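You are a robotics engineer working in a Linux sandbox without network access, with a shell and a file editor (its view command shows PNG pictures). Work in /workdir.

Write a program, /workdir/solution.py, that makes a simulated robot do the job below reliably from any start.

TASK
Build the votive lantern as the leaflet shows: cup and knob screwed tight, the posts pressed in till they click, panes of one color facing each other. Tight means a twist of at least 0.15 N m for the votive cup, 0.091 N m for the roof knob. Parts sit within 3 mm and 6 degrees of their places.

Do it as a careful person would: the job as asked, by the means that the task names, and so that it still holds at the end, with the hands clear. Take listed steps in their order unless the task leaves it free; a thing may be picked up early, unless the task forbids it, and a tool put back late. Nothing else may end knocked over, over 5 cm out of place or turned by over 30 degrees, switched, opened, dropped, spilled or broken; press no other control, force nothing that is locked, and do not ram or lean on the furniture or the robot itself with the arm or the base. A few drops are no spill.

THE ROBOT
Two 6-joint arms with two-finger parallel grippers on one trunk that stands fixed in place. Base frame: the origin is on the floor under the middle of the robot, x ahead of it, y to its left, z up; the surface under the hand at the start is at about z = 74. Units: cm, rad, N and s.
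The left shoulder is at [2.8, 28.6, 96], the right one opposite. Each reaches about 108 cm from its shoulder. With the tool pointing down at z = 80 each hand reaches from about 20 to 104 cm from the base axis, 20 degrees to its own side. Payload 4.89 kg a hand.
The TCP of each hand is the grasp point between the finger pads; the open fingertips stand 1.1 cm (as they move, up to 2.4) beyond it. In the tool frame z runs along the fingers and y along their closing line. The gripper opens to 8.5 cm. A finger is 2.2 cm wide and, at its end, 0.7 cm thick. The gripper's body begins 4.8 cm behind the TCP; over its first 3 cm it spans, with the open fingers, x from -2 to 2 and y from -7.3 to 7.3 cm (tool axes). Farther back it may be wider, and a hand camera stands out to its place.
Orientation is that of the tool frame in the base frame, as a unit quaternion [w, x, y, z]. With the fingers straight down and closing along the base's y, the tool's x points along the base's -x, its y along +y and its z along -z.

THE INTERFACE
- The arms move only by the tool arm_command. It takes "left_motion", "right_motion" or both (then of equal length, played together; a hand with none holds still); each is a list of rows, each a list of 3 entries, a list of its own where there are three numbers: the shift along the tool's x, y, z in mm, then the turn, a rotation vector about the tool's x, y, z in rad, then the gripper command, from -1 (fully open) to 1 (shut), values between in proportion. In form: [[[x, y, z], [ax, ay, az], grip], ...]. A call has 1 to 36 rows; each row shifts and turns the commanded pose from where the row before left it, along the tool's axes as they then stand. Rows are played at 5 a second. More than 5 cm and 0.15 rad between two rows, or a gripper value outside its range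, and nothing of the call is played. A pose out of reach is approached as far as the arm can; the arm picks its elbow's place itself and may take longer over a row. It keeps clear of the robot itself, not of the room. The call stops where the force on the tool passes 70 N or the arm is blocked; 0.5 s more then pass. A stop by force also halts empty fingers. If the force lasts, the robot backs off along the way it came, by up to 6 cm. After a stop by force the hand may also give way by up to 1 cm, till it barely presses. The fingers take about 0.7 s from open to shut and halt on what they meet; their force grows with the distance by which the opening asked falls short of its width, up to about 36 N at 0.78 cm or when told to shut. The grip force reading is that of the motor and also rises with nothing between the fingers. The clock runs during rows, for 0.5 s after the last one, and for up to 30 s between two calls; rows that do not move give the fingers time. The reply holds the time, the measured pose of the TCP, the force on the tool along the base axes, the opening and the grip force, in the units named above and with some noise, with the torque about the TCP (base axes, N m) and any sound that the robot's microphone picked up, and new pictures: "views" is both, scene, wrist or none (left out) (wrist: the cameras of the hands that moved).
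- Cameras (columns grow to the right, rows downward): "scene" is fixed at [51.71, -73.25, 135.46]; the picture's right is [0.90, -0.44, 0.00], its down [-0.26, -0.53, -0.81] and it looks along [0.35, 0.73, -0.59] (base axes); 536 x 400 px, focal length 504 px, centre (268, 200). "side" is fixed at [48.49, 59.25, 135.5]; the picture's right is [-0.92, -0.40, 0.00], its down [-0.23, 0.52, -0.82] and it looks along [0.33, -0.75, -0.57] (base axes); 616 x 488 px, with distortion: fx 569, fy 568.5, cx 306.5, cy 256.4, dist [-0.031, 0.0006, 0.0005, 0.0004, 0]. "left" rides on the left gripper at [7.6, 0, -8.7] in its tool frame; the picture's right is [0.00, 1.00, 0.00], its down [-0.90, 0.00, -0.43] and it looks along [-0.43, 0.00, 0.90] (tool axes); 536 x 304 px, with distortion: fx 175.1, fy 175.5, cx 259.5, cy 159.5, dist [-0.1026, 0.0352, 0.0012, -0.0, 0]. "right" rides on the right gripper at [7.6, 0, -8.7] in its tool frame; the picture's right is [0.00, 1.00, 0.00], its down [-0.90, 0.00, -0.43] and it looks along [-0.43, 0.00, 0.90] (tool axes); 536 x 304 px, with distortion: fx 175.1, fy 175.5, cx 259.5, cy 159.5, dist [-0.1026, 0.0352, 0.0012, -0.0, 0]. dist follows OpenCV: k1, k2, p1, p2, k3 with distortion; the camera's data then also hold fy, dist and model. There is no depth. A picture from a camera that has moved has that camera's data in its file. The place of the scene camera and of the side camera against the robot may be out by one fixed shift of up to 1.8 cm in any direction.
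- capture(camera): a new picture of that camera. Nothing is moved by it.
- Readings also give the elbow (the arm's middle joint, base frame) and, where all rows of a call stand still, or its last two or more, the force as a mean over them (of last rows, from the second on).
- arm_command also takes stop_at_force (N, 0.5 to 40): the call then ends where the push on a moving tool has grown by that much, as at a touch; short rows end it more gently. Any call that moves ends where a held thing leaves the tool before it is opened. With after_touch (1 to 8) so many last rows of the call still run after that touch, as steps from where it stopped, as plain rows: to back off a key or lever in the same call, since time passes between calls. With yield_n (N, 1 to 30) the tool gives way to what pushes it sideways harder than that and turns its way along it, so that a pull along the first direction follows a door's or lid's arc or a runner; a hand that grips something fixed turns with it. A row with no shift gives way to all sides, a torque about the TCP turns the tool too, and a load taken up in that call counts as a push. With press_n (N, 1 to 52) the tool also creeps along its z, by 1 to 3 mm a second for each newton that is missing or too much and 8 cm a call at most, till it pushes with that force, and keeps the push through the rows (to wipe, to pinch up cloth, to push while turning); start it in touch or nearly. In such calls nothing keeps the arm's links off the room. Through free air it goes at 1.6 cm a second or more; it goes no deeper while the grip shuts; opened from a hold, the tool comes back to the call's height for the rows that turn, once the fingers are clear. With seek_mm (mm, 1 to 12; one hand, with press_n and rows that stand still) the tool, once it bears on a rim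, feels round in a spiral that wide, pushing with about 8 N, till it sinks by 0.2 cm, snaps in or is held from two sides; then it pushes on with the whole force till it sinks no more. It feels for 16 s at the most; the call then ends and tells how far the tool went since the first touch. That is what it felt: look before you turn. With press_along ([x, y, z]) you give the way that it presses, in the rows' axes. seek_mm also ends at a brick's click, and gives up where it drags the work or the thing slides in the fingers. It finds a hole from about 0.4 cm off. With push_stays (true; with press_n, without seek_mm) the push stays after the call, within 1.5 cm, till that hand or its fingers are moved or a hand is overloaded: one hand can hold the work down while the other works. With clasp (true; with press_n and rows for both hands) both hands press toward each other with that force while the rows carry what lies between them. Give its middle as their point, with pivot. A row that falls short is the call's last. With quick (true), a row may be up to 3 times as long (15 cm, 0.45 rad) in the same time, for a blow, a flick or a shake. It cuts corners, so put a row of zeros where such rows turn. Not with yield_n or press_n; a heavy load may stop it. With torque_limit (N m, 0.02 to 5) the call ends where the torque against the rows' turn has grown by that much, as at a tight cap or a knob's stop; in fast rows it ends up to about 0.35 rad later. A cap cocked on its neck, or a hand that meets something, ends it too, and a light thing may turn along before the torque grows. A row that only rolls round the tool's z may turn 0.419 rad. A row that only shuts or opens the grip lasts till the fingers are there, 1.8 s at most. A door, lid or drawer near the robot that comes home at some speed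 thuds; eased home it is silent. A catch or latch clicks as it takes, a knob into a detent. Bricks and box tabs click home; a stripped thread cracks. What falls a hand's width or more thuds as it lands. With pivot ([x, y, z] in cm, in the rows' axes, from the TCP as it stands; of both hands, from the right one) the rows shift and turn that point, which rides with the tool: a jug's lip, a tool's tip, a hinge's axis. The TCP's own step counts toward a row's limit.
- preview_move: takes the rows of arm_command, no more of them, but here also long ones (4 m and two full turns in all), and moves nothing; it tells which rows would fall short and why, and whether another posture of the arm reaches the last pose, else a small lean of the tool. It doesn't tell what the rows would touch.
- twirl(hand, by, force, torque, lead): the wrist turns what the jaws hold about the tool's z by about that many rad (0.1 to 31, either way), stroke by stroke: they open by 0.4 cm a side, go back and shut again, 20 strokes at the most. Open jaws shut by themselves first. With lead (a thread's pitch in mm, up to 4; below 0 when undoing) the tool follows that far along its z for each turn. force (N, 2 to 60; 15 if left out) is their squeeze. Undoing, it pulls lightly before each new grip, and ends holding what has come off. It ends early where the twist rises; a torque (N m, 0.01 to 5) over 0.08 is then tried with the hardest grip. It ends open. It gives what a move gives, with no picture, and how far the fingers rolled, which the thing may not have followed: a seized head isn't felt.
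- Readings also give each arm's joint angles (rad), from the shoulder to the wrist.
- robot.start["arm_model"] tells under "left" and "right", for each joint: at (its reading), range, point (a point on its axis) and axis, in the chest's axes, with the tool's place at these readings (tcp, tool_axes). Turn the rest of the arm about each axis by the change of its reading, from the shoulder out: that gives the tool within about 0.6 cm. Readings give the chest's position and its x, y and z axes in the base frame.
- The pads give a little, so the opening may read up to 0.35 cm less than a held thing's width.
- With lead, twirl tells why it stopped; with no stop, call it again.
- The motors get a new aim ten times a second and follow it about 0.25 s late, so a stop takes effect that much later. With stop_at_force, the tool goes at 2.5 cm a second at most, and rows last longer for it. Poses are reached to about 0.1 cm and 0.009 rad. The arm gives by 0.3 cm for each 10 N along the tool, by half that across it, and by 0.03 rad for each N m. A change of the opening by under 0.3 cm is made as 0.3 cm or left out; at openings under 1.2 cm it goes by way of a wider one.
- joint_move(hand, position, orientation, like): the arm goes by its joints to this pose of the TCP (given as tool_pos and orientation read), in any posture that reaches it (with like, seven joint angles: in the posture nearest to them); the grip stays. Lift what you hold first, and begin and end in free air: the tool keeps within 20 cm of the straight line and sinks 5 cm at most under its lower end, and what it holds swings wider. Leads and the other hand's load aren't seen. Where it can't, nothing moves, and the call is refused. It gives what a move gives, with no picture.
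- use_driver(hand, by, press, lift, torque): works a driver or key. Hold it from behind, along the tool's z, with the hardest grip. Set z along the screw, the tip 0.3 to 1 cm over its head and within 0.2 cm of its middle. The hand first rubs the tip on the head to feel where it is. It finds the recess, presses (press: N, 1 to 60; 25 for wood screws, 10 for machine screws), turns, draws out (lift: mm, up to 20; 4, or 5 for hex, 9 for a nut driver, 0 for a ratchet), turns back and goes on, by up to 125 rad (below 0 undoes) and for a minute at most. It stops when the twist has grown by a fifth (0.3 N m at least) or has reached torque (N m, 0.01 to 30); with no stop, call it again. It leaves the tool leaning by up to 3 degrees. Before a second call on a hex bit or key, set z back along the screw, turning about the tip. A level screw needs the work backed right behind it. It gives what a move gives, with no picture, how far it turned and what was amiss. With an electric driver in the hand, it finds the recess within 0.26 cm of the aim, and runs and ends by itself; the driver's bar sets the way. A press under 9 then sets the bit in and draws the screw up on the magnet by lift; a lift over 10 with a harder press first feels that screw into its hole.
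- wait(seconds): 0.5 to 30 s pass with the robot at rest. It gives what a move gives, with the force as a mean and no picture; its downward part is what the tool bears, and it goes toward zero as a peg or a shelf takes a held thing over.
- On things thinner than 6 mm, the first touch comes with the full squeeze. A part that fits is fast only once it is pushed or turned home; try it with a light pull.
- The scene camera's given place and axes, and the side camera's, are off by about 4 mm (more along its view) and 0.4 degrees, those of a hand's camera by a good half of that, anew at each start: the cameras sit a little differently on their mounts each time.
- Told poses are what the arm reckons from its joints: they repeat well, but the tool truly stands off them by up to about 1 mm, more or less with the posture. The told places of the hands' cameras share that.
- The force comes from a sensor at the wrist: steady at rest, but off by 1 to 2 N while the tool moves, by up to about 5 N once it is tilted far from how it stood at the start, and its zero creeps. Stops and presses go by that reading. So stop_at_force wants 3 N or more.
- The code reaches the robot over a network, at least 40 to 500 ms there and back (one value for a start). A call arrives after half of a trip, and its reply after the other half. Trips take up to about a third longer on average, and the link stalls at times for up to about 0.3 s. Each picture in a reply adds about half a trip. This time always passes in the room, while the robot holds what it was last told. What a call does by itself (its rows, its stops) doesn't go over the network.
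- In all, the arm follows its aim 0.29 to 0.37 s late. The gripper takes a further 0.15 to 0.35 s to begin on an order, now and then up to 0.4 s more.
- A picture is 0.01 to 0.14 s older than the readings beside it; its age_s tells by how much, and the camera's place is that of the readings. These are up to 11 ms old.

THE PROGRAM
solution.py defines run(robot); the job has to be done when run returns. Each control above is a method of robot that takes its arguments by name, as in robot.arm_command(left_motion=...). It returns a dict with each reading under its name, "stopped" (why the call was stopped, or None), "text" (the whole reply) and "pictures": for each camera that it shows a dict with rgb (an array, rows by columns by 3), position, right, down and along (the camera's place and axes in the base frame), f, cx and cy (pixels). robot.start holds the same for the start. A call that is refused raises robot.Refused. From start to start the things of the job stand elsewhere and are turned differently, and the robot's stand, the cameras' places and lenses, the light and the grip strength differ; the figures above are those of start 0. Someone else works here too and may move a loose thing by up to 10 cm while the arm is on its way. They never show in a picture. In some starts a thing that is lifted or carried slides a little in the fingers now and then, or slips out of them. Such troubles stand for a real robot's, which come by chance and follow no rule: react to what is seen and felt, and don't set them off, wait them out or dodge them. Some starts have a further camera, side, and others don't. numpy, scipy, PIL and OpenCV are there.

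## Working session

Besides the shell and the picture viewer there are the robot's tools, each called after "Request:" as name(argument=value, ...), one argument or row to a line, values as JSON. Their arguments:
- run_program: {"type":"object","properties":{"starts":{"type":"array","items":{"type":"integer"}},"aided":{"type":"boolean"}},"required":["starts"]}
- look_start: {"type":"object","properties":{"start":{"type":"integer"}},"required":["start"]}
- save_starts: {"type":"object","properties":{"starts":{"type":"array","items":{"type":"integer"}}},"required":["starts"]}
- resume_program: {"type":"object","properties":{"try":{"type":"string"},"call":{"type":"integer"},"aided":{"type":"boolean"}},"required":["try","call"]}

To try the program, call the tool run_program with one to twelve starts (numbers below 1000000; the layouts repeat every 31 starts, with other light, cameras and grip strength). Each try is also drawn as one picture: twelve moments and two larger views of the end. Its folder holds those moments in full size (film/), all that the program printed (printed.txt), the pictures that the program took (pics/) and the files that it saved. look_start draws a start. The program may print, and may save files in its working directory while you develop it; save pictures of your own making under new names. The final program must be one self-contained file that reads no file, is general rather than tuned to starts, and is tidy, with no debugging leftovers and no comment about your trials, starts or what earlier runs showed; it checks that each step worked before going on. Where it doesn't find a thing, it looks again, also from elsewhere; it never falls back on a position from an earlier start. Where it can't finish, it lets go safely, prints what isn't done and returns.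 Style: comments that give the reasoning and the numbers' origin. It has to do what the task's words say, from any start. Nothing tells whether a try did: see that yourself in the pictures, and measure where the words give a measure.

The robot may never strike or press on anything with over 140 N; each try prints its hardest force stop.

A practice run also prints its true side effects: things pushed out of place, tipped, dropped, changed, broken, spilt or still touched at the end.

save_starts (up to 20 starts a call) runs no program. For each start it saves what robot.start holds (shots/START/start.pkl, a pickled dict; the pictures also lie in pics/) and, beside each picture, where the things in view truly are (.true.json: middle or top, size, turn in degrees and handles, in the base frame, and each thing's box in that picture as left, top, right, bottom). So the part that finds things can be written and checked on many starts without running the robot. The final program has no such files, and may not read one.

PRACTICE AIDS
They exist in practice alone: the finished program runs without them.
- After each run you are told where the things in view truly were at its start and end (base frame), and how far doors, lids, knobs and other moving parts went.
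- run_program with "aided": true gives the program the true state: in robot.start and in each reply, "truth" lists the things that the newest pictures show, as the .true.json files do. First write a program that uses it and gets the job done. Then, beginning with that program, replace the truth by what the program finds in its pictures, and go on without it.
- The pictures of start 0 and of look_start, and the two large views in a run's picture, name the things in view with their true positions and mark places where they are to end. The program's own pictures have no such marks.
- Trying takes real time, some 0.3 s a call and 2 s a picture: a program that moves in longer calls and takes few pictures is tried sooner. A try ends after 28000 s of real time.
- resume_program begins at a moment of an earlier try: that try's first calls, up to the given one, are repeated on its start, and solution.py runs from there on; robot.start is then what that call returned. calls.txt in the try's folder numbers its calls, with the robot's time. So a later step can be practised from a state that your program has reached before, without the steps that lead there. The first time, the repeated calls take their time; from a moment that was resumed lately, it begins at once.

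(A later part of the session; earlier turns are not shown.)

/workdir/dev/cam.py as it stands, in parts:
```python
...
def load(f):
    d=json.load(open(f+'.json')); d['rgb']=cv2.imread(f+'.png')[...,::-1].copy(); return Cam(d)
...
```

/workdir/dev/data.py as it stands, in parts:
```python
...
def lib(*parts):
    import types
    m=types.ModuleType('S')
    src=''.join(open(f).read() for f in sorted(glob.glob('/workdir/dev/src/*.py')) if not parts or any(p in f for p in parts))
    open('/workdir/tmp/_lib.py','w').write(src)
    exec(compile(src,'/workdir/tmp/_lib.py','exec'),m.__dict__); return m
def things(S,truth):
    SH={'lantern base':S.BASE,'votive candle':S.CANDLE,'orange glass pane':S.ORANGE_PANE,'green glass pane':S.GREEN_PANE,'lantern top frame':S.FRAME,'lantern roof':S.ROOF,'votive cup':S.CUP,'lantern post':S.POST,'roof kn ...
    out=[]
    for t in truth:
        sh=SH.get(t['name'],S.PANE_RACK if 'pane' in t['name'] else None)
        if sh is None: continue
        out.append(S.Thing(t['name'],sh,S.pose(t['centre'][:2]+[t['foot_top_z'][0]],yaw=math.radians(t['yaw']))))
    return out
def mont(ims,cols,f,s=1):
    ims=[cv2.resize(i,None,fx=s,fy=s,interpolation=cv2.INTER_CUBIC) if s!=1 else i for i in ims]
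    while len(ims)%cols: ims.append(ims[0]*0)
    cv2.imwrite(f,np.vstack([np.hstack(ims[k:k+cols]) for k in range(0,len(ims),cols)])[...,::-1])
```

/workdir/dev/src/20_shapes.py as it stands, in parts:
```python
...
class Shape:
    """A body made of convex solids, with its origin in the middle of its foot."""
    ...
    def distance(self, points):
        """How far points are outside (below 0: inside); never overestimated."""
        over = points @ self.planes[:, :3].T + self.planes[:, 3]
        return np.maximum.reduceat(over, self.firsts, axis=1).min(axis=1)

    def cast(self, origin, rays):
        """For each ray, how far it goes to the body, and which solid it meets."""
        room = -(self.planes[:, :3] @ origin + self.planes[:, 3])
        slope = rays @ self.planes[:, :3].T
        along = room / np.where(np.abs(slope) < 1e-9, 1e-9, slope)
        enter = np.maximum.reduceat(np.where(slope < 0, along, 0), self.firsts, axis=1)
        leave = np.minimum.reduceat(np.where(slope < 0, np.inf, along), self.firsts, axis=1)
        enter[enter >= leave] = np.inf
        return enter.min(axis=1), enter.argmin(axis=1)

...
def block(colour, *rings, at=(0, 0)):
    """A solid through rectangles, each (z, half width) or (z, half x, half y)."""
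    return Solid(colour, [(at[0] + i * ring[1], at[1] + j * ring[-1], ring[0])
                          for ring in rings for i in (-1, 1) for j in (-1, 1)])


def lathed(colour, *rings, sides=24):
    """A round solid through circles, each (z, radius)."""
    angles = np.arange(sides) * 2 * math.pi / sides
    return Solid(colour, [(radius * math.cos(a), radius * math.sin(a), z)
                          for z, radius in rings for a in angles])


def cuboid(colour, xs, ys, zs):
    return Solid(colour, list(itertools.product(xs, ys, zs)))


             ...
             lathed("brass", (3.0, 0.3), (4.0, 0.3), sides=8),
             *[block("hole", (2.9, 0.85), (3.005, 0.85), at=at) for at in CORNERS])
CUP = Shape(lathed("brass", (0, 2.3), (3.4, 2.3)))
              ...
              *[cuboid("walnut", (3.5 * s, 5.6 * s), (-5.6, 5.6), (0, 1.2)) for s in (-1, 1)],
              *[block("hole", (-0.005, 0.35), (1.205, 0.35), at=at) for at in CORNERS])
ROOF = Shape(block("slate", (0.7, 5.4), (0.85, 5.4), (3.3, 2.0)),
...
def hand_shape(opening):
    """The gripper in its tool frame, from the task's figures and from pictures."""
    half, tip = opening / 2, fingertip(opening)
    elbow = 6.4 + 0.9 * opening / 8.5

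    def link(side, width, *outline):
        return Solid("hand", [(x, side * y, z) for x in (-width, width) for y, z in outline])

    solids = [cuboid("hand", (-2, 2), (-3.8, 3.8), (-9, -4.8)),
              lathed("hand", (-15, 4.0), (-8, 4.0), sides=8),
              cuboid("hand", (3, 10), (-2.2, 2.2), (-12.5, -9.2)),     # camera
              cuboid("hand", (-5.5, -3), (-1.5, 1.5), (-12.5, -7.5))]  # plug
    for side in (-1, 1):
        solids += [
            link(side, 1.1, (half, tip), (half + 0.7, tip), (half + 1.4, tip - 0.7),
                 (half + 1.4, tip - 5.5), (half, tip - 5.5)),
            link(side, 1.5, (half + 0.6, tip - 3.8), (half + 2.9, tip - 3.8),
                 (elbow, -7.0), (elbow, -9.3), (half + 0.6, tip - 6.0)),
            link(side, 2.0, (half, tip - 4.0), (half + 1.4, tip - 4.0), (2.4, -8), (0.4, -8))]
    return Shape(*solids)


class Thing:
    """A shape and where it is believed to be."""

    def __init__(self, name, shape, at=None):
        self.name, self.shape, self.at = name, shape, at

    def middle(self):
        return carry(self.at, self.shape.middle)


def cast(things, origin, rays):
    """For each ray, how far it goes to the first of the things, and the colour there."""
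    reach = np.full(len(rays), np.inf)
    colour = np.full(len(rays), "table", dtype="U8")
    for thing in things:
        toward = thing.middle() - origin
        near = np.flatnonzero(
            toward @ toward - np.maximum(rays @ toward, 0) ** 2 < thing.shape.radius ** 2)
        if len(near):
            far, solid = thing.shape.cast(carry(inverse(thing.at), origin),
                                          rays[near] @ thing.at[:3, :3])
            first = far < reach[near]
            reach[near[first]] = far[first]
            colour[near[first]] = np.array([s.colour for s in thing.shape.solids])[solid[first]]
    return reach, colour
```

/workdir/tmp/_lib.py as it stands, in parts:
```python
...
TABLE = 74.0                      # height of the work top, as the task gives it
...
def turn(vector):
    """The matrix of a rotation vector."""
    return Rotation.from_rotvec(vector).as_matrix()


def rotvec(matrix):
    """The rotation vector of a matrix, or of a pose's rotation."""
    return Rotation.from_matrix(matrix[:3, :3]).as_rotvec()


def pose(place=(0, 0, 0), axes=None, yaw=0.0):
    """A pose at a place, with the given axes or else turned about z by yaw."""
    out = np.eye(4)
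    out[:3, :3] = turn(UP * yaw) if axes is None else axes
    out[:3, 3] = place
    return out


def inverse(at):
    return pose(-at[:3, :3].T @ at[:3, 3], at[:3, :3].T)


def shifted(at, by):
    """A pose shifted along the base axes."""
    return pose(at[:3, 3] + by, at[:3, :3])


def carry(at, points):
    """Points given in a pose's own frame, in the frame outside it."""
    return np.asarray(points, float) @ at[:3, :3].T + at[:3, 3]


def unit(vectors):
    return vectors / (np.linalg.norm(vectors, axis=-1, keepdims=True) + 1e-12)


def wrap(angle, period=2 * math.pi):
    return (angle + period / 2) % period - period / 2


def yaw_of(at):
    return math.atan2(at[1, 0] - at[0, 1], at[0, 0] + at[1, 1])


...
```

View /workdir/tmp/a.png

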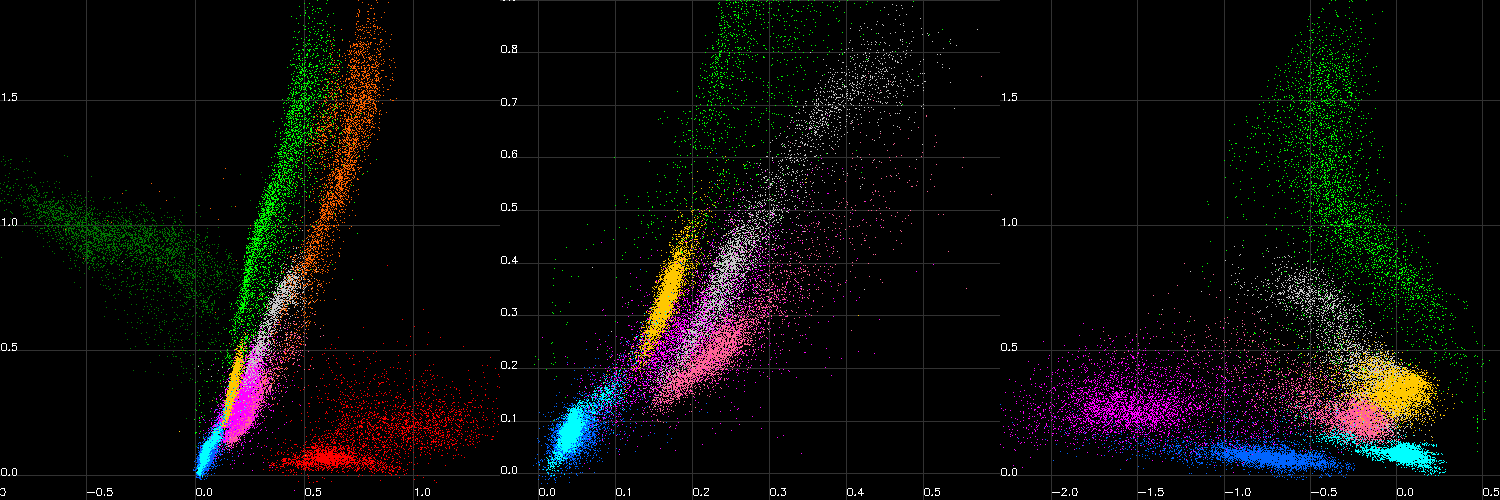

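```bash
cd /workdir; python3 - <<'E'
s=open('dev/src/20_shapes.py').read()
a=s.index('class Thing:'); b=s.index('def cast(things')
s=s[:a]+'''class Thing:
    """A shape, where it is believed to be, and the things that it carries."""

    def __init__(self, name, shape, at=None):
        self.name, self.shape = name, shape
        self.at = pose() if at is None else at
        self.carrier, self.riders = None, []

    def middle(self):
        return carry(self.at, self.shape.middle)

    def group(self):
        """The thing and all that rides on it."""
        return [self] + [thing for rider in self.riders for thing in rider.group()]

    def move(self, at):
        """Believe the thing to be at this pose, with its riders as they rode."""
        change = at @ inverse(self.at)
        for thing in self.group():
            thing.at = change @ thing.at

    def ride_on(self, carrier):
        if self.carrier:
            self.carrier.riders.remove(self)
        self.carrier = carrier
        if carrier:
            carrier.riders.append(self)


'''+s[b:]
open('dev/src/20_shapes.py','w').write(s)
E
cat > dev/src/30_vision.py <<'E'
# ------------------------------------------------------------------ vision

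WORK_AREA = np.array([[44.0, -52.0], [112.0, 48.0]])   # the top, as far as the arms reach
WOOD = np.array([150.0, 126.0, 88.0])                  # the top's colour in a balanced picture


def above(value, limit, soft):
    """A soft test of value > limit, from 0 to 1."""
    return np.clip((value - limit) / (2 * soft) + 0.5, 0, 1)


def likeness(colour, rgb):
    """How much balanced pixels look like a material, from 0 to 1.

    Log ratios of the channels hardly change with shading. The limits lie between
    the values sampled from each material; the top itself has a yellow of 0.2 to 0.5
    and lies on the line on which ruddy is 0.
    """
    logs = np.log(rgb + 8)
    light = logs[..., 0] - math.log(WOOD[0] + 8)
    red, yellow = logs[..., 0] - logs[..., 1], logs[..., 1] - logs[..., 2]
    ruddy = red - 0.07 - 0.29 * yellow
    if colour in ("stone", "paper", "slate"):
        grey = above(0.19, yellow, 0.04) * above(0.12, np.abs(red), 0.03)
        return grey * (above(-0.15, light, 0.15) if colour == "slate" else above(light, -0.3, 0.15))
    tests = {
        "hole": [(-0.35, light, 0.25)],
        "black": [(-0.85, light, 0.3), (0.65, yellow, 0.15), (ruddy, -0.2, 0.06)],
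        "brass": [(yellow, 0.58, 0.1), (0.13, ruddy, 0.05), (ruddy, -0.16, 0.04)],
        "orange": [(ruddy, 0.15, 0.05), (yellow, 0.45 * red + 0.1, 0.12)],
        "green": [(-0.13, ruddy, 0.06), (yellow, 0.25, 0.1)],
        "wax": [(red - yellow, 0.2, 0.1)],
        "walnut": [(ruddy, 0.04, 0.025), (0.3, ruddy, 0.06), (0.5, yellow, 0.15)],
        "beech": [(ruddy, 0.035, 0.02), (0.2, ruddy, 0.04), (yellow, 0.2, 0.06),
                  (0.9, yellow, 0.1), (light, -1.0, 0.2)]}
    return np.prod([above(*test) for test in tests[colour]], axis=0)


def sample(image, pixels):
    """An image's values at an array of (column, row) places; 0 outside it."""
    pixels = pixels.astype(np.float32)
    return cv2.remap(image, pixels[..., 0], pixels[..., 1], cv2.INTER_LINEAR)


class Camera:
    """What has been learnt about one hand's camera."""

    def __init__(self):
        self.mount = np.eye(4)   # its true pose in the frame of its told pose
        self.wood = WOOD         # how the table looked in its last picture


class View:
    """One picture of a hand camera, balanced on the colour of the table."""

    def __init__(self, picture, camera, hand, things):
        axes = np.array([picture[key] for key in ("right", "down", "along")]).T
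        self.told = pose(picture["position"], Rotation.from_matrix(axes).as_matrix())
        self.camera, self.hand = camera, hand
        self.lens = np.array([[picture["f"], 0, picture["cx"]],
                              [0, picture.get("fy", picture["f"]), picture["cy"]], [0, 0, 1]])
        self.dist = np.array(picture.get("dist", [0.0] * 5), float)
        raw = np.asarray(picture["rgb"], np.float32)
        self.size = np.array(raw.shape[1::-1])

        # Every fourth pixel tells well enough where the own hand and the bare top are.
        rows, columns = np.mgrid[2:raw.shape[0]:4, 2:raw.shape[1]:4]
        rays = self.rays(np.c_[columns.ravel(), rows.ravel()])
        origin = self.at[:3, 3]
        colour = cast(things + [hand], origin, rays)[1]
        hidden = cv2.dilate((colour == "hand").reshape(rows.shape).astype(np.uint8), None)
        self.free = 1 - cv2.resize(hidden, tuple(self.size)).astype(np.float32)
        spots = (origin + rays * (TABLE - origin[2]) / np.minimum(rays[:, 2:], -1e-3))[:, :2]
        bare = ((colour == "table") & (spots > WORK_AREA[0] + 8).all(1)
                & (spots < WORK_AREA[1] - 10).all(1))
        wood = cv2.blur(raw, (3, 3))[rows, columns].reshape(-1, 3)[bare]
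        wood = wood[(wood[:, 0] > 1.3 * wood[:, 2]) & (wood[:, 0] < 1.5 * wood[:, 1])]
        if len(wood) > 200:
            camera.wood = np.median(wood, axis=0)
        self.rgb = raw * (WOOD / camera.wood).astype(np.float32)
        self.looks = {}

    @property
    def at(self):
        return self.told @ self.camera.mount

    def look(self, colour):
        """The picture as likeness to one material."""
        if colour not in self.looks:
            smooth = cv2.GaussianBlur(self.rgb, (0, 0), 0.7)
            self.looks[colour] = likeness(colour, smooth).astype(np.float32)
        return self.looks[colour]

    def rays(self, pixels):
        flat = cv2.undistortPoints(np.asarray(pixels, float).reshape(-1, 1, 2), self.lens, self.dist)
        return unit(np.c_[flat[:, 0], np.ones(len(flat))]) @ self.at[:3, :3].T

    def project(self, points):
        """The pixels of points; those behind the camera land outside the picture."""
        local = carry(inverse(self.at), points)
        x, y = np.clip(local[:, :2] / np.maximum(local[:, 2:], 1e-3), -3, 3).T
        k1, k2, p1, p2, k3 = self.dist
        square = x * x + y * y
        capped = np.minimum(square, 4)   # the lens model only holds inside the picture
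        gain = 1 + capped * (k1 + capped * (k2 + capped * k3))
        bent = np.c_[x * gain + 2 * p1 * x * y + p2 * (square + 2 * x * x),
                     y * gain + 2 * p2 * x * y + p1 * (square + 2 * y * y)]
        return bent * self.lens.diagonal()[:2] + self.lens[:2, 2]


class Sweep:
    """Finds things in a patch of the top by the colours seen at each place and height."""

    CELL = 0.5

    def __init__(self, views, patch):
        self.views = views
        self.xs, self.ys = [np.arange(low, high, self.CELL) for low, high in patch.T]
        self.pixels, self.layers = {}, {}

    def layer(self, colour, height):
        """Likeness to a material over the patch at one height, averaged over the views."""
        if height not in self.pixels:
            points = np.stack(np.meshgrid(self.xs, self.ys, [height], indexing="ij"), -1)
            self.pixels[height] = [view.project(points.reshape(-1, 3)).reshape(len(self.xs), -1, 2)
                                   for view in self.views]
        if (colour, height) not in self.layers:
            total = weight = 0
            for view, pixels in zip(self.views, self.pixels[height]):
                seen = sample(view.free, pixels)
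                total, weight = total + seen * sample(view.look(colour), pixels), weight + seen
            self.layers[colour, height] = total / np.maximum(weight, min(2, len(self.views)))
        return self.layers[colour, height]

    def match(self, thing, at):
        """For each place of a thing that stands as in at: its colours inside less those around."""
        change = at @ inverse(thing.at)
        bodies = [(part.shape, change @ part.at) for part in thing.group()]
        span = max(np.abs(carry(place, shape.corners)[:, :2]).max() for shape, place in bodies)
        count = math.ceil((span + 1.6) / self.CELL)
        cells = np.arange(-count, count + 1) * self.CELL
        score = 0
        colours = {shape.colour for shape, _ in bodies}
        for colour in colours:
            own = [(shape, place) for shape, place in bodies if shape.colour == colour]
            tops = np.concatenate([carry(place, shape.corners)[:, 2] for shape, place in own])
            heights = np.unique(np.round(
                2 * (tops.min() + np.ptp(tops) * np.array([0.2, 0.5, 0.85]))) / 2)
            points = np.stack(np.meshgrid(cells, cells, heights, indexing="ij"), -1)
            gap = np.min([shape.distance(carry(inverse(place), points.reshape(-1, 3)))
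                          for shape, place in own], axis=0).reshape(points.shape[:3])
            inside = gap < 0.2
            around = (gap < 1.6) & (gap.min(axis=2, keepdims=True) > 0.6)
            kernel = inside / max(inside.sum(), 1) - around / max(around.sum(), 1)
            for k, height in enumerate(heights):
                score = score + cv2.filter2D(self.layer(colour, height), -1, kernel[..., k],
                                             borderType=cv2.BORDER_CONSTANT)
        return score / len(colours)

    def guesses(self, thing, stances, most=3):
        """The best few places of a thing as (score, pose); stances are poses at x = y = 0."""
        scores = np.array([self.match(thing, stance) for stance in stances])
        best, found = scores.max(axis=0), []
        for _ in range(most):
            i, j = np.unravel_index(best.argmax(), best.shape)
            stance = stances[scores[:, i, j].argmax()]
            found.append((float(best[i, j]), shifted(stance, [self.xs[i], self.ys[j], 0])))
            best[max(i - 5, 0):i + 6, max(j - 5, 0):j + 6] = -1
        return found


def outline(thing, view, others, reach):
    """Measures how far a thing's outline in a picture is from where its pose puts it.

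    Only edges are used that are in plain sight and have another material behind them.
    Gives the edge points, the gradient of each one's offset (px per cm), the offsets
    (px, nan where no fitting edge lies within reach cm), as three arrays.
    """
    origin = view.at[:3, 3]
    rows, owner = thing.shape.edges
    points = carry(thing.at, rows[:, 0])
    along, first, second = (rows[:, k] @ thing.at[:3, :3].T for k in (1, 2, 3))
    sight = unit(points - origin)
    pixels = view.project(points)
    keep = (((first * sight).sum(1) * (second * sight).sum(1) < 0)
            & (pixels > 4).all(1) & (pixels < view.size - 5).all(1))
    if not keep.any():
        return np.zeros((0, 3)), np.zeros((0, 3)), np.zeros(0)
    points, along, sight, pixels = points[keep], along[keep], sight[keep], pixels[keep]
    colour = np.array([solid.colour for solid in thing.shape.solids])[owner[keep]]

    slope = np.stack([view.project(points + 0.01 * axis) - pixels for axis in np.eye(3)], -1) / 0.01
    tangent = unit(np.einsum("nij,nj->ni", slope, along))
    normal = tangent[:, ::-1] * [1, -1]
    gradient = np.einsum("ni,nij->nj", normal, slope)
    outward = np.sign((gradient * (first + second)[keep]).sum(1, keepdims=True))
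    normal, gradient = normal * outward, gradient * outward

    scene = others + [view.hand]
    depth = np.linalg.norm(points - origin, axis=1)
    before = cast(scene, origin, view.rays(pixels - 1.5 * normal))
    behind = cast(scene, origin, view.rays(pixels + 2.0 * normal))
    keep = ((cast(scene, origin, sight)[0] > depth - 0.05)
            & ((before[1] == colour) | (before[0] > depth - 0.3))
            & (behind[1] != colour) & (behind[1] != "hand") & (behind[0] > depth - 0.6))
    points, gradient, colour = points[keep], gradient[keep], colour[keep]
    if not keep.any():
        return points, gradient, np.zeros(0)

    # Across each edge, in half pixels: the edge is the sharpest change of colour
    # that has the thing's material on its inner side and something else outside.
    limit = np.clip(reach * np.linalg.norm(gradient, axis=1, keepdims=True), 2.0, 16)
    steps = np.arange(-2 * math.ceil(limit.max()) - 5, 2 * math.ceil(limit.max()) + 6) / 2
    lines = pixels[keep, None] + steps[:, None] * normal[keep, None]
    profile = np.sqrt(sum(sample(view.rgb, lines + side * tangent[keep, None])
                          for side in (-1, 0, 1)) / 3 + 20)
    change = np.linalg.norm(profile[:, 6:-4] - profile[:, 4:-6], axis=2)
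    alike = np.zeros(lines.shape[:2])
    for name in set(colour):
        alike[colour == name] = sample(view.look(name), lines[colour == name])
    contrast = np.maximum(alike[:, 3:-7], alike[:, 1:-9]) - alike[:, 9:-1]
    steps = steps[5:-5]
    peak = (change >= np.roll(change, 1, 1)) & (change >= np.roll(change, -1, 1))
    merit = (peak * np.sqrt(change) * np.maximum(contrast, 0) * (np.abs(steps) < limit)
             * np.exp(-0.5 * (steps / limit) ** 2))
    best = np.clip(merit.argmax(axis=1), 1, len(steps) - 2)
    index = np.arange(len(best))
    low, top, high = (change[index, best + k] for k in (-1, 0, 1))
    offset = steps[best] + 0.25 * (high - low) / np.maximum(2 * top - low - high, 1e-6)
    found = (merit[index, best] > 0) & (contrast[index, best] > 0.2) & (top > 0.15)
    return points, gradient, np.where(found, offset, np.nan)


def nudge(motion):
    """The pose of a small motion: a shift and a rotation vector."""
    return pose(motion[:3], turn(motion[3:]))


def fit(thing, views, scene, play, axes=np.eye(3), reaches=(1.2, 0.6, 0.3, 0.15), mount=None):
    """Moves a thing, riders and all, till its outline lies on the edges in the views.

    play says how far it may be from its present pose: three shifts and three turns
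    about the given axes. With mount, the play of the views' camera, that is fitted too.
    Gives the share of the outline that was confirmed, and the number of points tried.
    """
    group = thing.group()
    scene = group + [other for other in scene if other not in group]
    spread = np.maximum(np.r_[play, np.zeros(6) if mount is None else mount], 1e-5)
    moved = np.zeros(12)
    for reach in reaches:
        pivot = pose(thing.middle(), axes)
        rows, offsets, scales = [], [], []
        for view, part in itertools.product(views, group):
            points, gradient, offset = outline(part, view, scene, reach)
            rows.append(np.hstack([
                sign * vector @ frame[:3, :3] for sign, frame in ((1, pivot), (-1, view.at))
                for vector in (gradient, np.cross(points - frame[:3, 3], gradient))]))
            offsets.append(offset)
            scales.append(np.maximum(0.3 * reach * np.linalg.norm(gradient, axis=1), 0.5))
        rows, offsets, scales = np.vstack(rows), np.concatenate(offsets), np.concatenate(scales)
        tried, found = len(offsets), ~np.isnan(offsets)
        rows, offsets, scales = rows[found], offsets[found], scales[found]
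        step = np.zeros(12)
        for widening in (4, 2, 1, 1, 1):
            # Cauchy weights; neighbouring points share their errors, so each counts as 1.5 px.
            weight = 1 / (1 + ((offsets - rows @ step) / (widening * scales)) ** 2) / 1.5 ** 2
            step = np.linalg.solve((rows.T * weight) @ rows + np.diag(spread ** -2.0),
                                   (rows.T * weight) @ offsets - moved / spread ** 2)
        moved += step
        thing.move(pivot @ nudge(step[:6]) @ inverse(pivot) @ thing.at)
        if mount is not None:
            views[0].camera.mount = views[0].camera.mount @ nudge(step[6:])
    return (np.abs(offsets - rows @ step) < 1.2).sum() / max(tried, 1), tried


E
cat >> dev/data.py <<'E'
def q2R(S,q): return S.Rotation.from_quat(list(q[1:])+[q[0]]).as_matrix()
def mkview(S,l,cams,known=[]):
    tag,h,r,last=l
    H=S.Thing('hand',S.hand_shape(round(last[h+'_opening'],1)),S.pose(last[h+'_tool_pos'],q2R(S,last[h+'_orientation'])))
    return S.View(r['pictures'][h],cams[h],H,list(known))
def draw(S,view,ths,scene,crop=None,s=3,reach=0.15,gamma=0.8):
    x0,y0,x1,y1=crop or (0,0,536,304)
    im=cv2.resize(view.rgb[y0:y1,x0:x1],None,fx=s,fy=s,interpolation=cv2.INTER_CUBIC)
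    im=(255*np.clip(im/255.,0,1)**gamma).astype(np.uint8)
    for t in ths:
        P,g,o=S.outline(t,view,scene,reach)
        if not len(P): continue
        for p,oo in zip(view.project(P),o):
            x,y=((p-[x0,y0]+.5)*s-.5).round().astype(int)
            if 0<=x<im.shape[1]-1 and 0<=y<im.shape[0]-1: im[y:y+2,x:x+2]=(0,255,255) if abs(oo)<1.2 else (255,0,255)
    return im
def around(view,S,t,half):
    c=view.project(t.middle()[None])[0].round().astype(int); x=int(np.clip(c[0]-half,0,536-2*half)); y=int(np.clip(c[1]-half,0,304-2*half)); return (x,y,x+2*half,y+2*half)
E
cat > tmp/t4.py <<'E'
import sys,time; sys.path.insert(0,'dev'); from data import *
S=lib(); np.set_printoptions(precision=2,suppress=True,linewidth=200)
for f in sorted(glob.glob('runs/010_*/log.pkl')):
    L=pickle.load(open(f,'rb')); T=things(S,L[-1][1]); cams={h:S.Camera() for h in S.SIDE}
    B=[t for t in T if t.shape is S.BASE][0]; B0=B.at.copy(); out=''
    for h in S.SIDE:
        t0=time.time()
        V=[mkview(S,l,cams,T) for l in L[:-2] if l[1]==h and l[0]=='cal'][:3]
        B.at=B0.copy()
        q=S.fit(B,V,T,(1,1,0,0,0,.1),mount=(.25,)*3+(.004,)*3)
        m=cams[h].mount
        out+=f' | {q[0]:.2f} {q[1]} d {(B.at-B0)[:2,3]} {math.degrees(S.wrap(S.yaw_of(B.at)-S.yaw_of(B0))):.2f} m {m[:3,3]} {np.degrees(S.rotvec(m))}'
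    print(f[14:16],out,round(time.time()-t0,2))
E
python3 tmp/t4.py
```

```text
1/  | 0.95 736 d [ 0.03 -0.03] -0.28 m [-0.07  0.21 -0.09] [ 0.03 -0.06 -0.02] | 0.97 722 d [0.09 0.16] -0.02 m [ 0.22  0.04 -0.56] [0.1  0.07 0.01] 0.13
11  | 0.94 735 d [-0.07  0.04] -0.10 m [ 0.11  0.31 -0.18] [-0.05  0.09  0.03] | 0.98 696 d [-0.17 -0.01] 0.12 m [ 0.1   0.27 -0.38] [-0.1   0.01 -0.01] 0.12
16  | 0.94 734 d [ 0.01 -0.01] -0.46 m [ 0.02 -0.01 -0.3 ] [0.1  0.06 0.02] | 0.99 692 d [ 0.16 -0.1 ] -0.39 m [-0.07 -0.03 -0.31] [0.05 0.01 0.01] 0.13
2/  | 0.95 734 d [ 0.02 -0.02] 0.07 m [0.09 0.12 0.35] [0.03 0.06 0.02] | 0.94 684 d [ 0.   -0.18] 0.26 m [ 0.1   0.11 -0.21] [-0.01  0.01 -0.01] 0.12
21  | 0.95 725 d [ 0.01 -0.14] 0.01 m [0.02 0.14 0.18] [0.05 0.06 0.03] | 0.99 744 d [-0.07  0.12] -0.07 m [-0.12  0.25  0.01] [-0.04 -0.05 -0.01] 0.13
23  | 0.00 0 d [-0.  0.] 0.00 m [ 0. -0. -0.] [-0. -0. -0.] | 0.97 733 d [ 0.01 -0.15] -0.07 m [-0.17  0.14 -0.29] [ 0.02 -0.04  0.01] 0.13
26  | 0.99 736 d [ 0.03 -0.05] 0.09 m [-0.14  0.1   0.  ] [ 0.03 -0.05 -0.01] | 0.00 0 d [0. 0.] 0.00 m [-0. -0.  0.] [-0.  0. -0.] 0.12
3/  | 0.97 745 d [-0.04  0.06] -0.60 m [-0.06  0.2  -0.22] [-0.   -0.01  0.  ] | 0.97 704 d [0.18 0.02] -0.12 m [-0.01 -0.06 -0.28] [0.06 0.01 0.  ] 0.12
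4/  | 0.94 736 d [-0.   -0.07] 0.36 m [-0.25 -0.07  0.36] [ 0.08 -0.08 -0.  ] | 0.98 723 d [0.11 0.  ] 0.58 m [0.2  0.14 0.04] [ 0.03  0.04 -0.  ] 0.13
6/  | 0.99 684 d [ 0.05 -0.01] -0.23 m [-0.01 -0.12  0.31] [0.06 0.02 0.01] | 0.96 745 d [-0.06  0.09] -0.04 m [ 0.11  0.02 -0.4 ] [ 0.1   0.02 -0.01] 0.12
8/  | 0.98 726 d [-0.05  0.02] -0.06 m [ 0.06  0.02 -0.2 ] [0.04 0.06 0.02] | 0.97 745 d [-0.  -0.1] 0.19 m [0.25 0.37 0.1 ] [-0.06  0.15  0.04] 0.12
9/  | 0.99 692 d [0.01 0.07] -0.16 m [-0.06 -0.13 -0.34] [0.12 0.02 0.02] | 0.93 724 d [-0.13 -0.09] -0.23 m [ 0.01  0.2  -0.35] [-0.   -0.03 -0.02] 0.12
```

```bash
cd /workdir; cat > tmp/t5.py <<'E'
import sys,time; sys.path.insert(0,'dev'); from data import *
S=lib(); np.set_printoptions(precision=2,suppress=True,linewidth=200)
for f,h in (('23','left'),('26','right')):
    L=pickle.load(open(f'runs/010_start{f}/log.pkl','rb')); T=things(S,L[-1][1]); cams={h:S.Camera() for h in S.SIDE}
    B=[t for t in T if t.shape is S.BASE]; print([b.at[:3,3] for b in B], len(T))
    for l in L[:-2]:
        if l[1]==h and l[0]=='cal':
            v=mkview(S,l,cams,T); print(l[3][h+'_tool_pos'],v.project(B[0].middle()[None]),len(S.outline(B[0],v,T,1)[0]))
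E
python3 tmp/t5.py
```

```text
[array([84. , -2.6, 74. ])] 17
[81.55, -1.18, 90.99] [[259.19 154.38]] 240
[81.55, -1.18, 91.0] [[239.26 137.06]] 241
[81.55, -1.17, 91.01] [[279.5  137.74]] 252
[81.62, -1.17, 93.97] [[259.02 100.69]] 238
[array([70.7,  4.2, 74. ])] 17
[70.78, 4.25, 91.01] [[259.38 134.1 ]] 252
[70.78, 4.26, 91.03] [[261.02 135.1 ]] 240
[70.79, 4.25, 91.06] [[258.01 135.46]] 252
[73.22, 5.99, 93.99] [[259.53  56.91]] 197
```

```bash
cd /workdir; cat >> tmp/t5.py <<'E'
    V=[mkview(S,l,cams,T) for l in L[:-2] if l[1]==h and l[0]=='cal'][:3]
    B0=B[0].at.copy()
    for r in (1.2,.6,.3,.15):
        print(S.fit(B[0],V,T,(1,1,0,0,0,.1),mount=(.25,)*3+(.004,)*3,reaches=[r]),(B[0].at-B0)[:3,3],cams[h].mount[:3,3])
    print([ (t.name,t.at[:3,3]) for t in T if 'post' not in t.name])
E
python3 tmp/t5.py
```

```text
[array([84. , -2.6, 74. ])] 17
[81.55, -1.18, 90.99] [[259.19 154.38]] 240
[81.55, -1.18, 91.0] [[239.26 137.06]] 241
[81.55, -1.17, 91.01] [[279.5  137.74]] 252
[81.62, -1.17, 93.97] [[259.02 100.69]] 238
(np.float64(0.8403819918144612), 733) [ 0.06 -0.01 -0.  ] [ 0.    0.04 -1.07]
(np.float64(0.0), 0) [ 0.06 -0.01 -0.  ] [ 0.    0.04 -1.07]
(np.float64(0.0), 0) [ 0.06 -0.01 -0.  ] [ 0.    0.04 -1.07]
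(np.float64(0.0), 0) [ 0.06 -0.01 -0.  ] [ 0.    0.04 -1.07]
[('lantern base', array([84.06, -2.61, 74.  ])), ('votive candle', array([65.8,  4.2, 74. ])), ('orange glass pane', array([ 90. , -24.8,  74.6])), ('green glass pane', array([ 94.4, -24. ,  74.6])), ('orange glass pane', array([ 98.7, -23.3,  74.6])), ('green glass pane', array([103. , -22.6,  74.6])), ('lantern top frame', array([91.1, 13. , 74. ])), ('lantern roof', array([101.8,   2.2,  74. ])), ('votive cup', array([ 73.3, -13.6,  74. ])), ('roof knob', array([72.6,  1.5, 74. ])), ('lantern leaflet', array([105.3,  25.9,  74. ])), ('glass pane holder', array([ 96.5, -23.7,  74. ]))]
[array([70.7,  4.2, 74. ])] 17
[70.78, 4.25, 91.01] [[259.38 134.1 ]] 252
[70.78, 4.26, 91.03] [[261.02 135.1 ]] 240
[70.79, 4.25, 91.06] [[258.01 135.46]] 252
[73.22, 5.99, 93.99] [[259.53  56.91]] 197
(np.float64(0.8615591397849462), 744) [ 0.15  0.18 -0.  ] [-0.12  0.09 -0.82]
(np.float64(0.0), 0) [ 0.15  0.18 -0.  ] [-0.12  0.09 -0.82]
(np.float64(0.0), 0) [ 0.15  0.18 -0.  ] [-0.12  0.09 -0.82]
(np.float64(0.0), 0) [ 0.15  0.18 -0.  ] [-0.12  0.09 -0.82]
[('lantern base', array([70.85,  4.38, 74.  ])), ('votive candle', array([75.2, -9.8, 74. ])), ('orange glass pane', array([ 75.5, -22. ,  74.6])), ('green glass pane', array([ 79.5, -23.8,  74.6])), ('orange glass pane', array([ 83.5, -25.6,  74.6])), ('green glass pane', array([ 87.5, -27.5,  74.6])), ('lantern top frame', array([88.2,  9. , 74. ])), ('lantern roof', array([89.4, -6.8, 74. ])), ('votive cup', array([57.4,  7.5, 74. ])), ('roof knob', array([56.4, 15.1, 74. ])), ('glass pane holder', array([ 81.5, -24.7,  74. ])), ('lantern leaflet', array([112.2,  -2.4,  74. ]))]
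```

```bash
cd /workdir; python3 - <<'E'
s=open('dev/src/20_shapes.py').read()
s=s.replace("enter[enter >= leave] = np.inf","enter[(enter >= leave) | (enter <= 0)] = np.inf   # a camera sees out of its own case")
s=s.replace('cuboid("hand", (3, 10), (-2.2, 2.2), (-12.5, -9.2)),     # camera','cuboid("hand", (3, 10), (-2.2, 2.2), (-12.5, -7.0)),     # camera')
open('dev/src/20_shapes.py','w').write(s)
E
cat > tmp/t6.py <<'E'
import sys,time; sys.path.insert(0,'dev'); from data import *
S=lib(); np.set_printoptions(precision=2,suppress=True,linewidth=200)
L=pickle.load(open('runs/003_start0/log.pkl','rb'))
cams={h:S.Camera() for h in S.SIDE}
def rd(r,h,op=8.5):
    p=r['pictures'][h]; a=np.array(p['along']); d=np.array(p['down']); y=np.array(p['right'])
    z=S.unit(0.9026*a-0.4305*d); x=np.cross(y,z); R=np.c_[x,y,z]; q=S.Rotation.from_matrix(R).as_quat().tolist()
    return {h+'_tool_pos':np.array(p['position'])-R@[7.6,0,-8.7],h+'_orientation':q[3:]+q[:3],h+'_opening':op}
tr={}
for l in L:
    for t in l[2]['truth']: tr[(t['name'],tuple(t['centre']))]=t
T=things(S,tr.values())
L=[(l[0],l[1],l[2],rd(l[2],l[1])) for l in L if l[1] in S.SIDE]
print([(l[0],l[1]) for l in L])
V=[(l[0],l[1],mkview(S,l,cams,T)) for l in L]
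B=[t for t in T if t.shape is S.BASE][0]; B0=B.at.copy()
for h in S.SIDE:
    B.at=B0.copy()
    print(S.fit(B,[v for t,hh,v in V if hh==h and t in('base','wide','post','candle','frame')],T,(.05,.05,0,0,0,.1),mount=(.25,)*3+(.004,)*3),(B.at-B0)[:3,3],cams[h].mount[:3,3])
ims=[]
for sh in (S.BASE,S.CUP,S.KNOB,S.CANDLE,S.ROOF,S.FRAME):
    t=[t for t in T if t.shape is sh][0]; t0=t.at.copy()
    vs=[v for _,_,v in V if len(S.outline(t,v,T,.3)[0])>15]
    vs=sorted(vs,key=lambda v:np.linalg.norm(v.at[:3,3]-t.middle()))[:6]
    print(t.name,S.fit(t,vs,T,(.3,.3,0,0,0,.05)),(t.at-t0)[:3,3])
    for v in vs[:5]:
        half=int(175*sh.radius*1.15/np.linalg.norm(v.at[:3,3]-t.middle()))+4
        ims.append(cv2.resize(draw(S,v,[t],T,around(v,S,t,half),s=max(2,round(150/half))),(280,280),interpolation=cv2.INTER_AREA))
    while len(ims)%5: ims.append(ims[0]*0)
mont(ims,5,'tmp/a.png')
E
python3 tmp/t6.py
```

```text
[('a', 'left'), ('post', 'left'), ('post', 'left'), ('post', 'left'), ('post', 'left'), ('post', 'left'), ('cup', 'left'), ('knob', 'left'), ('wide', 'right'), ('base', 'right'), ('base', 'right'), ('base', 'right'), ('base', 'right'), ('base', 'right'), ('base', 'right'), ('frame', 'right'), ('roof', 'right'), ('candle', 'right'), ('candle', 'right'), ('pane', 'right'), ('pane', 'right'), ('leaflet', 'right'), ('leaflet', 'right')]
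(np.float64(0.7440239043824701), 1004) [ 0.08 -0.08 -0.  ] [-0.08 -0.03 -0.46]
(np.float64(0.8569424964936886), 2139) [ 0.2  -0.02 -0.  ] [-0.03  0.09  0.13]
lantern base (np.float64(0.8989513822688274), 1049) [-0.01  0.01 -0.  ]
votive cup (np.float64(0.484593837535014), 357) [ 0.07  0.14 -0.  ]
roof knob (np.float64(0.9242424242424242), 198) [0.19 0.15 0.  ]
votive candle (np.float64(0.6658595641646489), 413) [ 0.21 -0.22  0.  ]
lantern roof (np.float64(0.8266068759342302), 669) [ 0.36 -0.01  0.  ]
lantern top frame (np.float64(0.9186440677966101), 1475) [ 0.18 -0.05 -0.  ]
```

View /workdir/tmp/a.png

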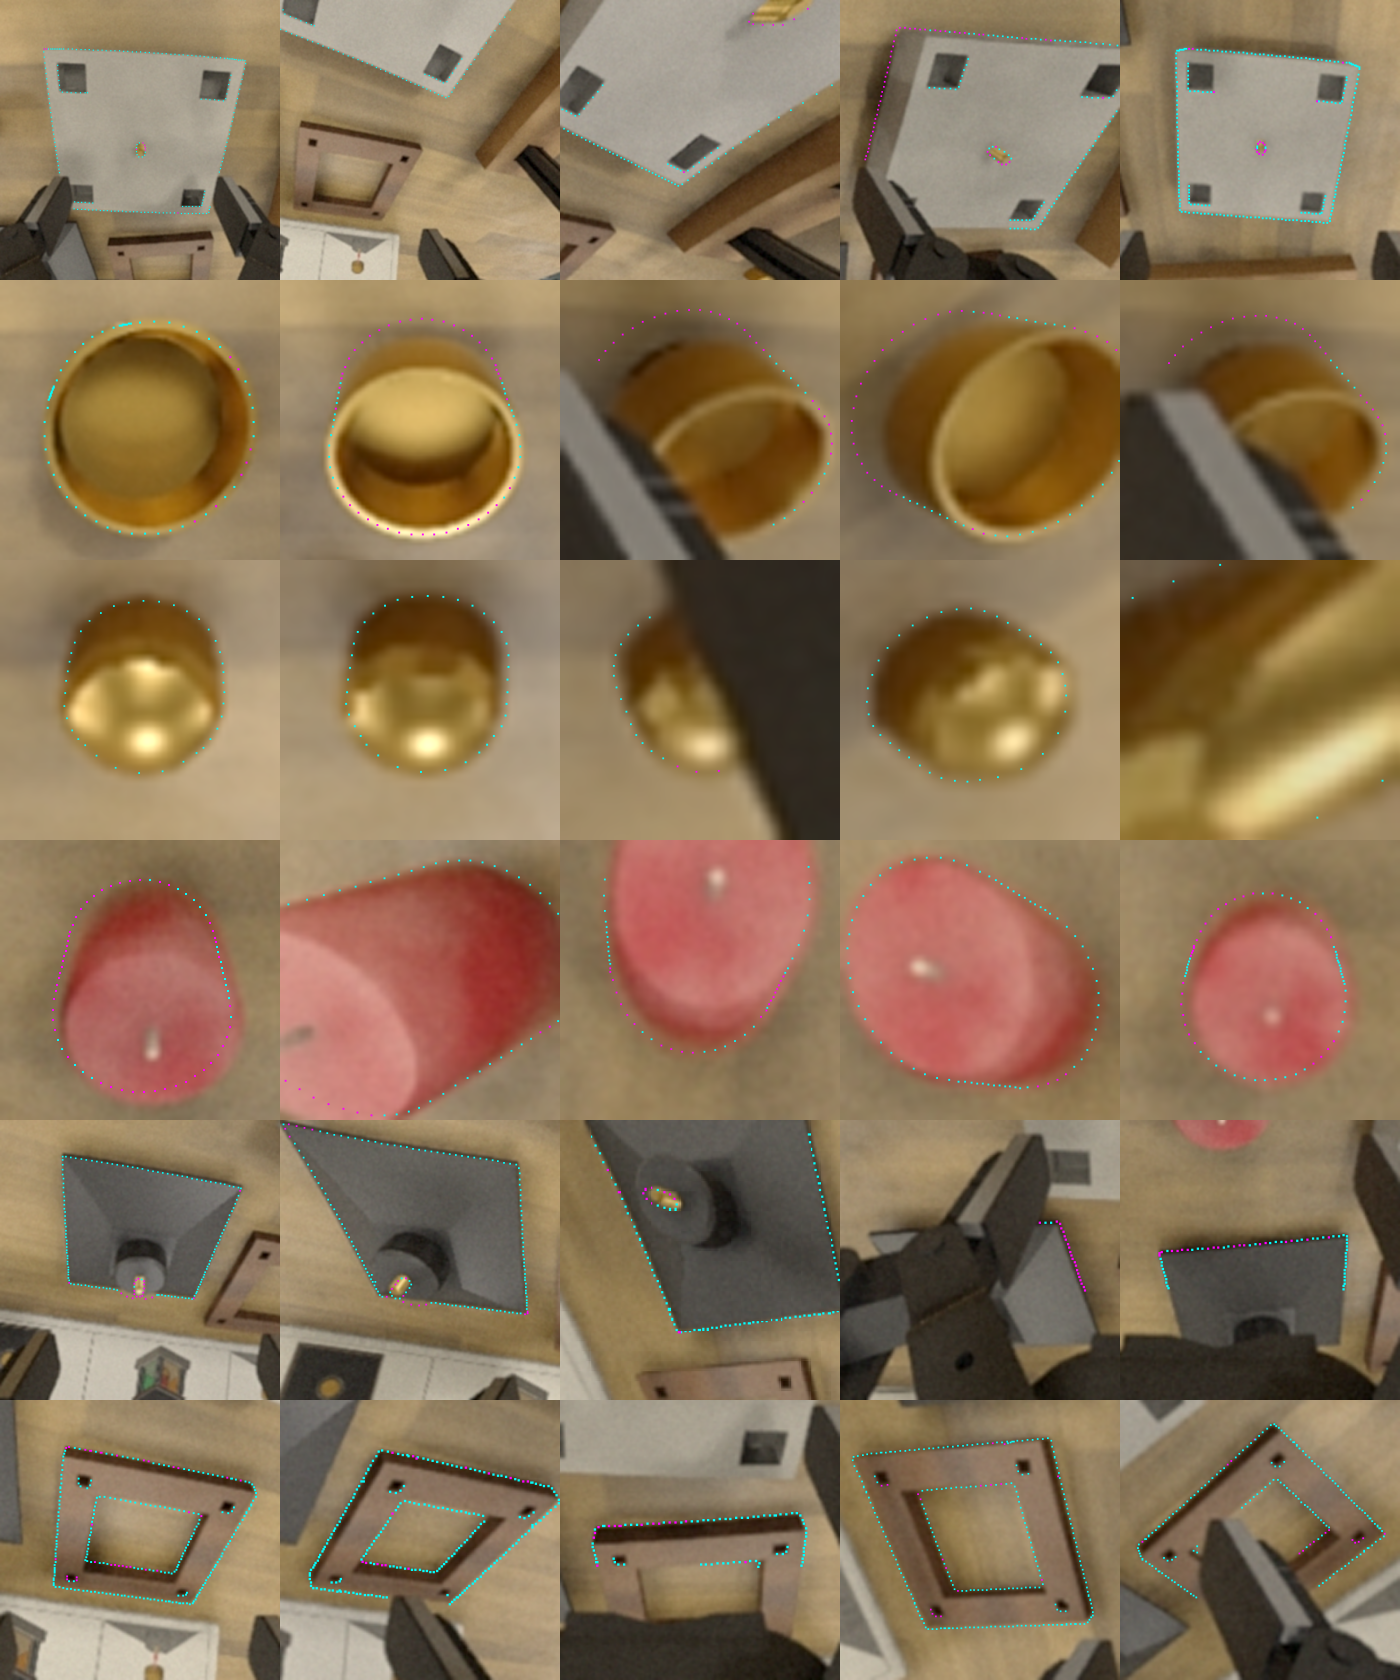

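```bash
cd /workdir; python3 - <<'E'
s=open('dev/src/20_shapes.py').read()
s=s.replace('block("hole", (2.9, 0.85), (3.005, 0.85), at=at)','block("hole", (3.0, 0.85), (3.01, 0.85), at=at)')
s=s.replace('block("hole", (-0.005, 0.35), (1.205, 0.35), at=at)','block("hole", (1.2, 0.35), (1.21, 0.35), at=at)')
open('dev/src/20_shapes.py','w').write(s)
E
cat > tmp/t7.py <<'E'
import sys,time; sys.path.insert(0,'dev'); from data import *
S=lib(); np.set_printoptions(precision=2,suppress=True,linewidth=200)
D=[]
for f in sorted(glob.glob('runs/010_*/log.pkl')):
    L=pickle.load(open(f,'rb')); T=things(S,L[-1][1]); cams={h:S.Camera() for h in S.SIDE}
    B=[t for t in T if t.shape is S.BASE][0]; B0=B.at.copy()
    for h in S.SIDE:
        V=[mkview(S,l,cams,T) for l in L[:-2] if l[1]==h and l[0]=='cal']
        B.at=B0.copy(); S.fit(B,V,T,(1,1,0,0,0,.1),mount=(.2,)*3+(.004,)*3)
        D.append((T,V))
def test(name,sh0,mk,params,play=(.3,.3,0,0,0,.03)):
    for p in params:
        sh=mk(*p); O=[]
        for T,V in D:
            for t in [t for t in T if t.shape is sh0]:
                at=t.at.copy(); t.shape=sh
                vs=[v for v in V if np.linalg.norm(v.at[:3,3]-t.middle())<34]
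                if len(vs)>1:
                    S.fit(t,vs,T,play,reaches=(.5,.3))
                    for v in vs: O.append(S.outline(t,v,T,.3)[2])
                t.shape=sh0; t.at=at
        O=np.concatenate(O); print(name,p,len(O),'inl %.3f'%np.mean(np.abs(O)<.7),'med %.2f mad %.3f'%(np.nanmedian(O),np.nanmedian(np.abs(O))))
test('base',S.BASE,lambda a,b:S.Shape(S.block("stone",(0,a),(3,a)),*[S.block("hole",(3,b),(3.01,b),at=at) for at in S.CORNERS]),[(5.9,.85),(5.85,.85),(5.95,.85),(5.9,.8),(5.9,.9)])
test('cup',S.CUP,lambda z,r,h:S.Shape(S.lathed('brass',(z,r),(h,r))),[(.8,2.3,3.4),(1,2.3,3.4),(1.2,2.3,3.4),(1.4,2.3,3.4),(1.2,2.25,3.4),(1.2,2.35,3.4)])
test('candle',S.CANDLE,lambda r0,r,h:S.Shape(S.lathed('wax',(0,r0),(h,r))),[(1.9,1.9,3.6),(1.9,1.9,3.8),(1.8,1.9,3.8),(1.7,1.9,3.8),(1.6,1.9,3.8),(1.8,1.9,3.6),(1.8,1.9,4)])
test('roof',S.ROOF,lambda z,z2,r:S.Shape(S.block("slate",(z,r),(z2,r),(3.3,2.)),S.lathed("slate",(3.3,1.7),(4.7,1.7))),[(.7,.85,5.4),(.5,.7,5.4),(.6,.9,5.4),(.5,.9,5.4),(.7,1,5.4),(.5,.7,5.45),(.7,.85,5.45)])
E
time python3 tmp/t7.py
```

```text
base (5.9, 0.85) 25361 inl 0.941 med -0.10 mad 0.154
base (5.85, 0.85) 25380 inl 0.946 med 0.12 mad 0.311
base (5.95, 0.85) 25725 inl 0.881 med -0.35 mad 0.353
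base (5.9, 0.8) 23876 inl 0.956 med 0.01 mad 0.134
base (5.9, 0.9) 25364 inl 0.844 med -0.21 mad 0.255
cup (0.8, 2.3, 3.4) 2207 inl 0.392 med -0.76 mad 0.891
cup (1, 2.3, 3.4) 2137 inl 0.426 med -0.70 mad 0.805
cup (1.2, 2.3, 3.4) 2251 inl 0.479 med -0.62 mad 0.704
cup (1.4, 2.3, 3.4) 2250 inl 0.536 med -0.47 mad 0.599
cup (1.2, 2.25, 3.4) 2252 inl 0.575 med -0.43 mad 0.579
cup (1.2, 2.35, 3.4) 2244 inl 0.368 med -0.81 mad 0.886
candle (1.9, 1.9, 3.6) 2224 inl 0.578 med 0.14 mad 0.564
candle (1.9, 1.9, 3.8) 2293 inl 0.715 med -0.00 mad 0.439
candle (1.8, 1.9, 3.8) 2300 inl 0.700 med 0.22 mad 0.429
candle (1.7, 1.9, 3.8) 1943 inl 0.612 med 0.48 mad 0.548
candle (1.6, 1.9, 3.8) 1959 inl 0.476 med 0.65 mad 0.719
candle (1.8, 1.9, 3.6) 2237 inl 0.623 med 0.30 mad 0.482
candle (1.8, 1.9, 4) 2311 inl 0.832 med 0.03 mad 0.299
roof (0.7, 0.85, 5.4) 2632 inl 0.792 med 0.12 mad 0.358
roof (0.5, 0.7, 5.4) 2621 inl 0.667 med 0.27 mad 0.493
roof (0.6, 0.9, 5.4) 2638 inl 0.782 med 0.04 mad 0.218
roof (0.5, 0.9, 5.4) 2638 inl 0.806 med -0.00 mad 0.217
roof (0.7, 1, 5.4) 2646 inl 0.789 med -0.07 mad 0.201
roof (0.5, 0.7, 5.45) 2623 inl 0.763 med 0.06 mad 0.293
roof (0.7, 0.85, 5.45) 2638 inl 0.775 med -0.05 mad 0.193
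real	0m13.668s
user	0m16.773s
sys	0m0.671s
```

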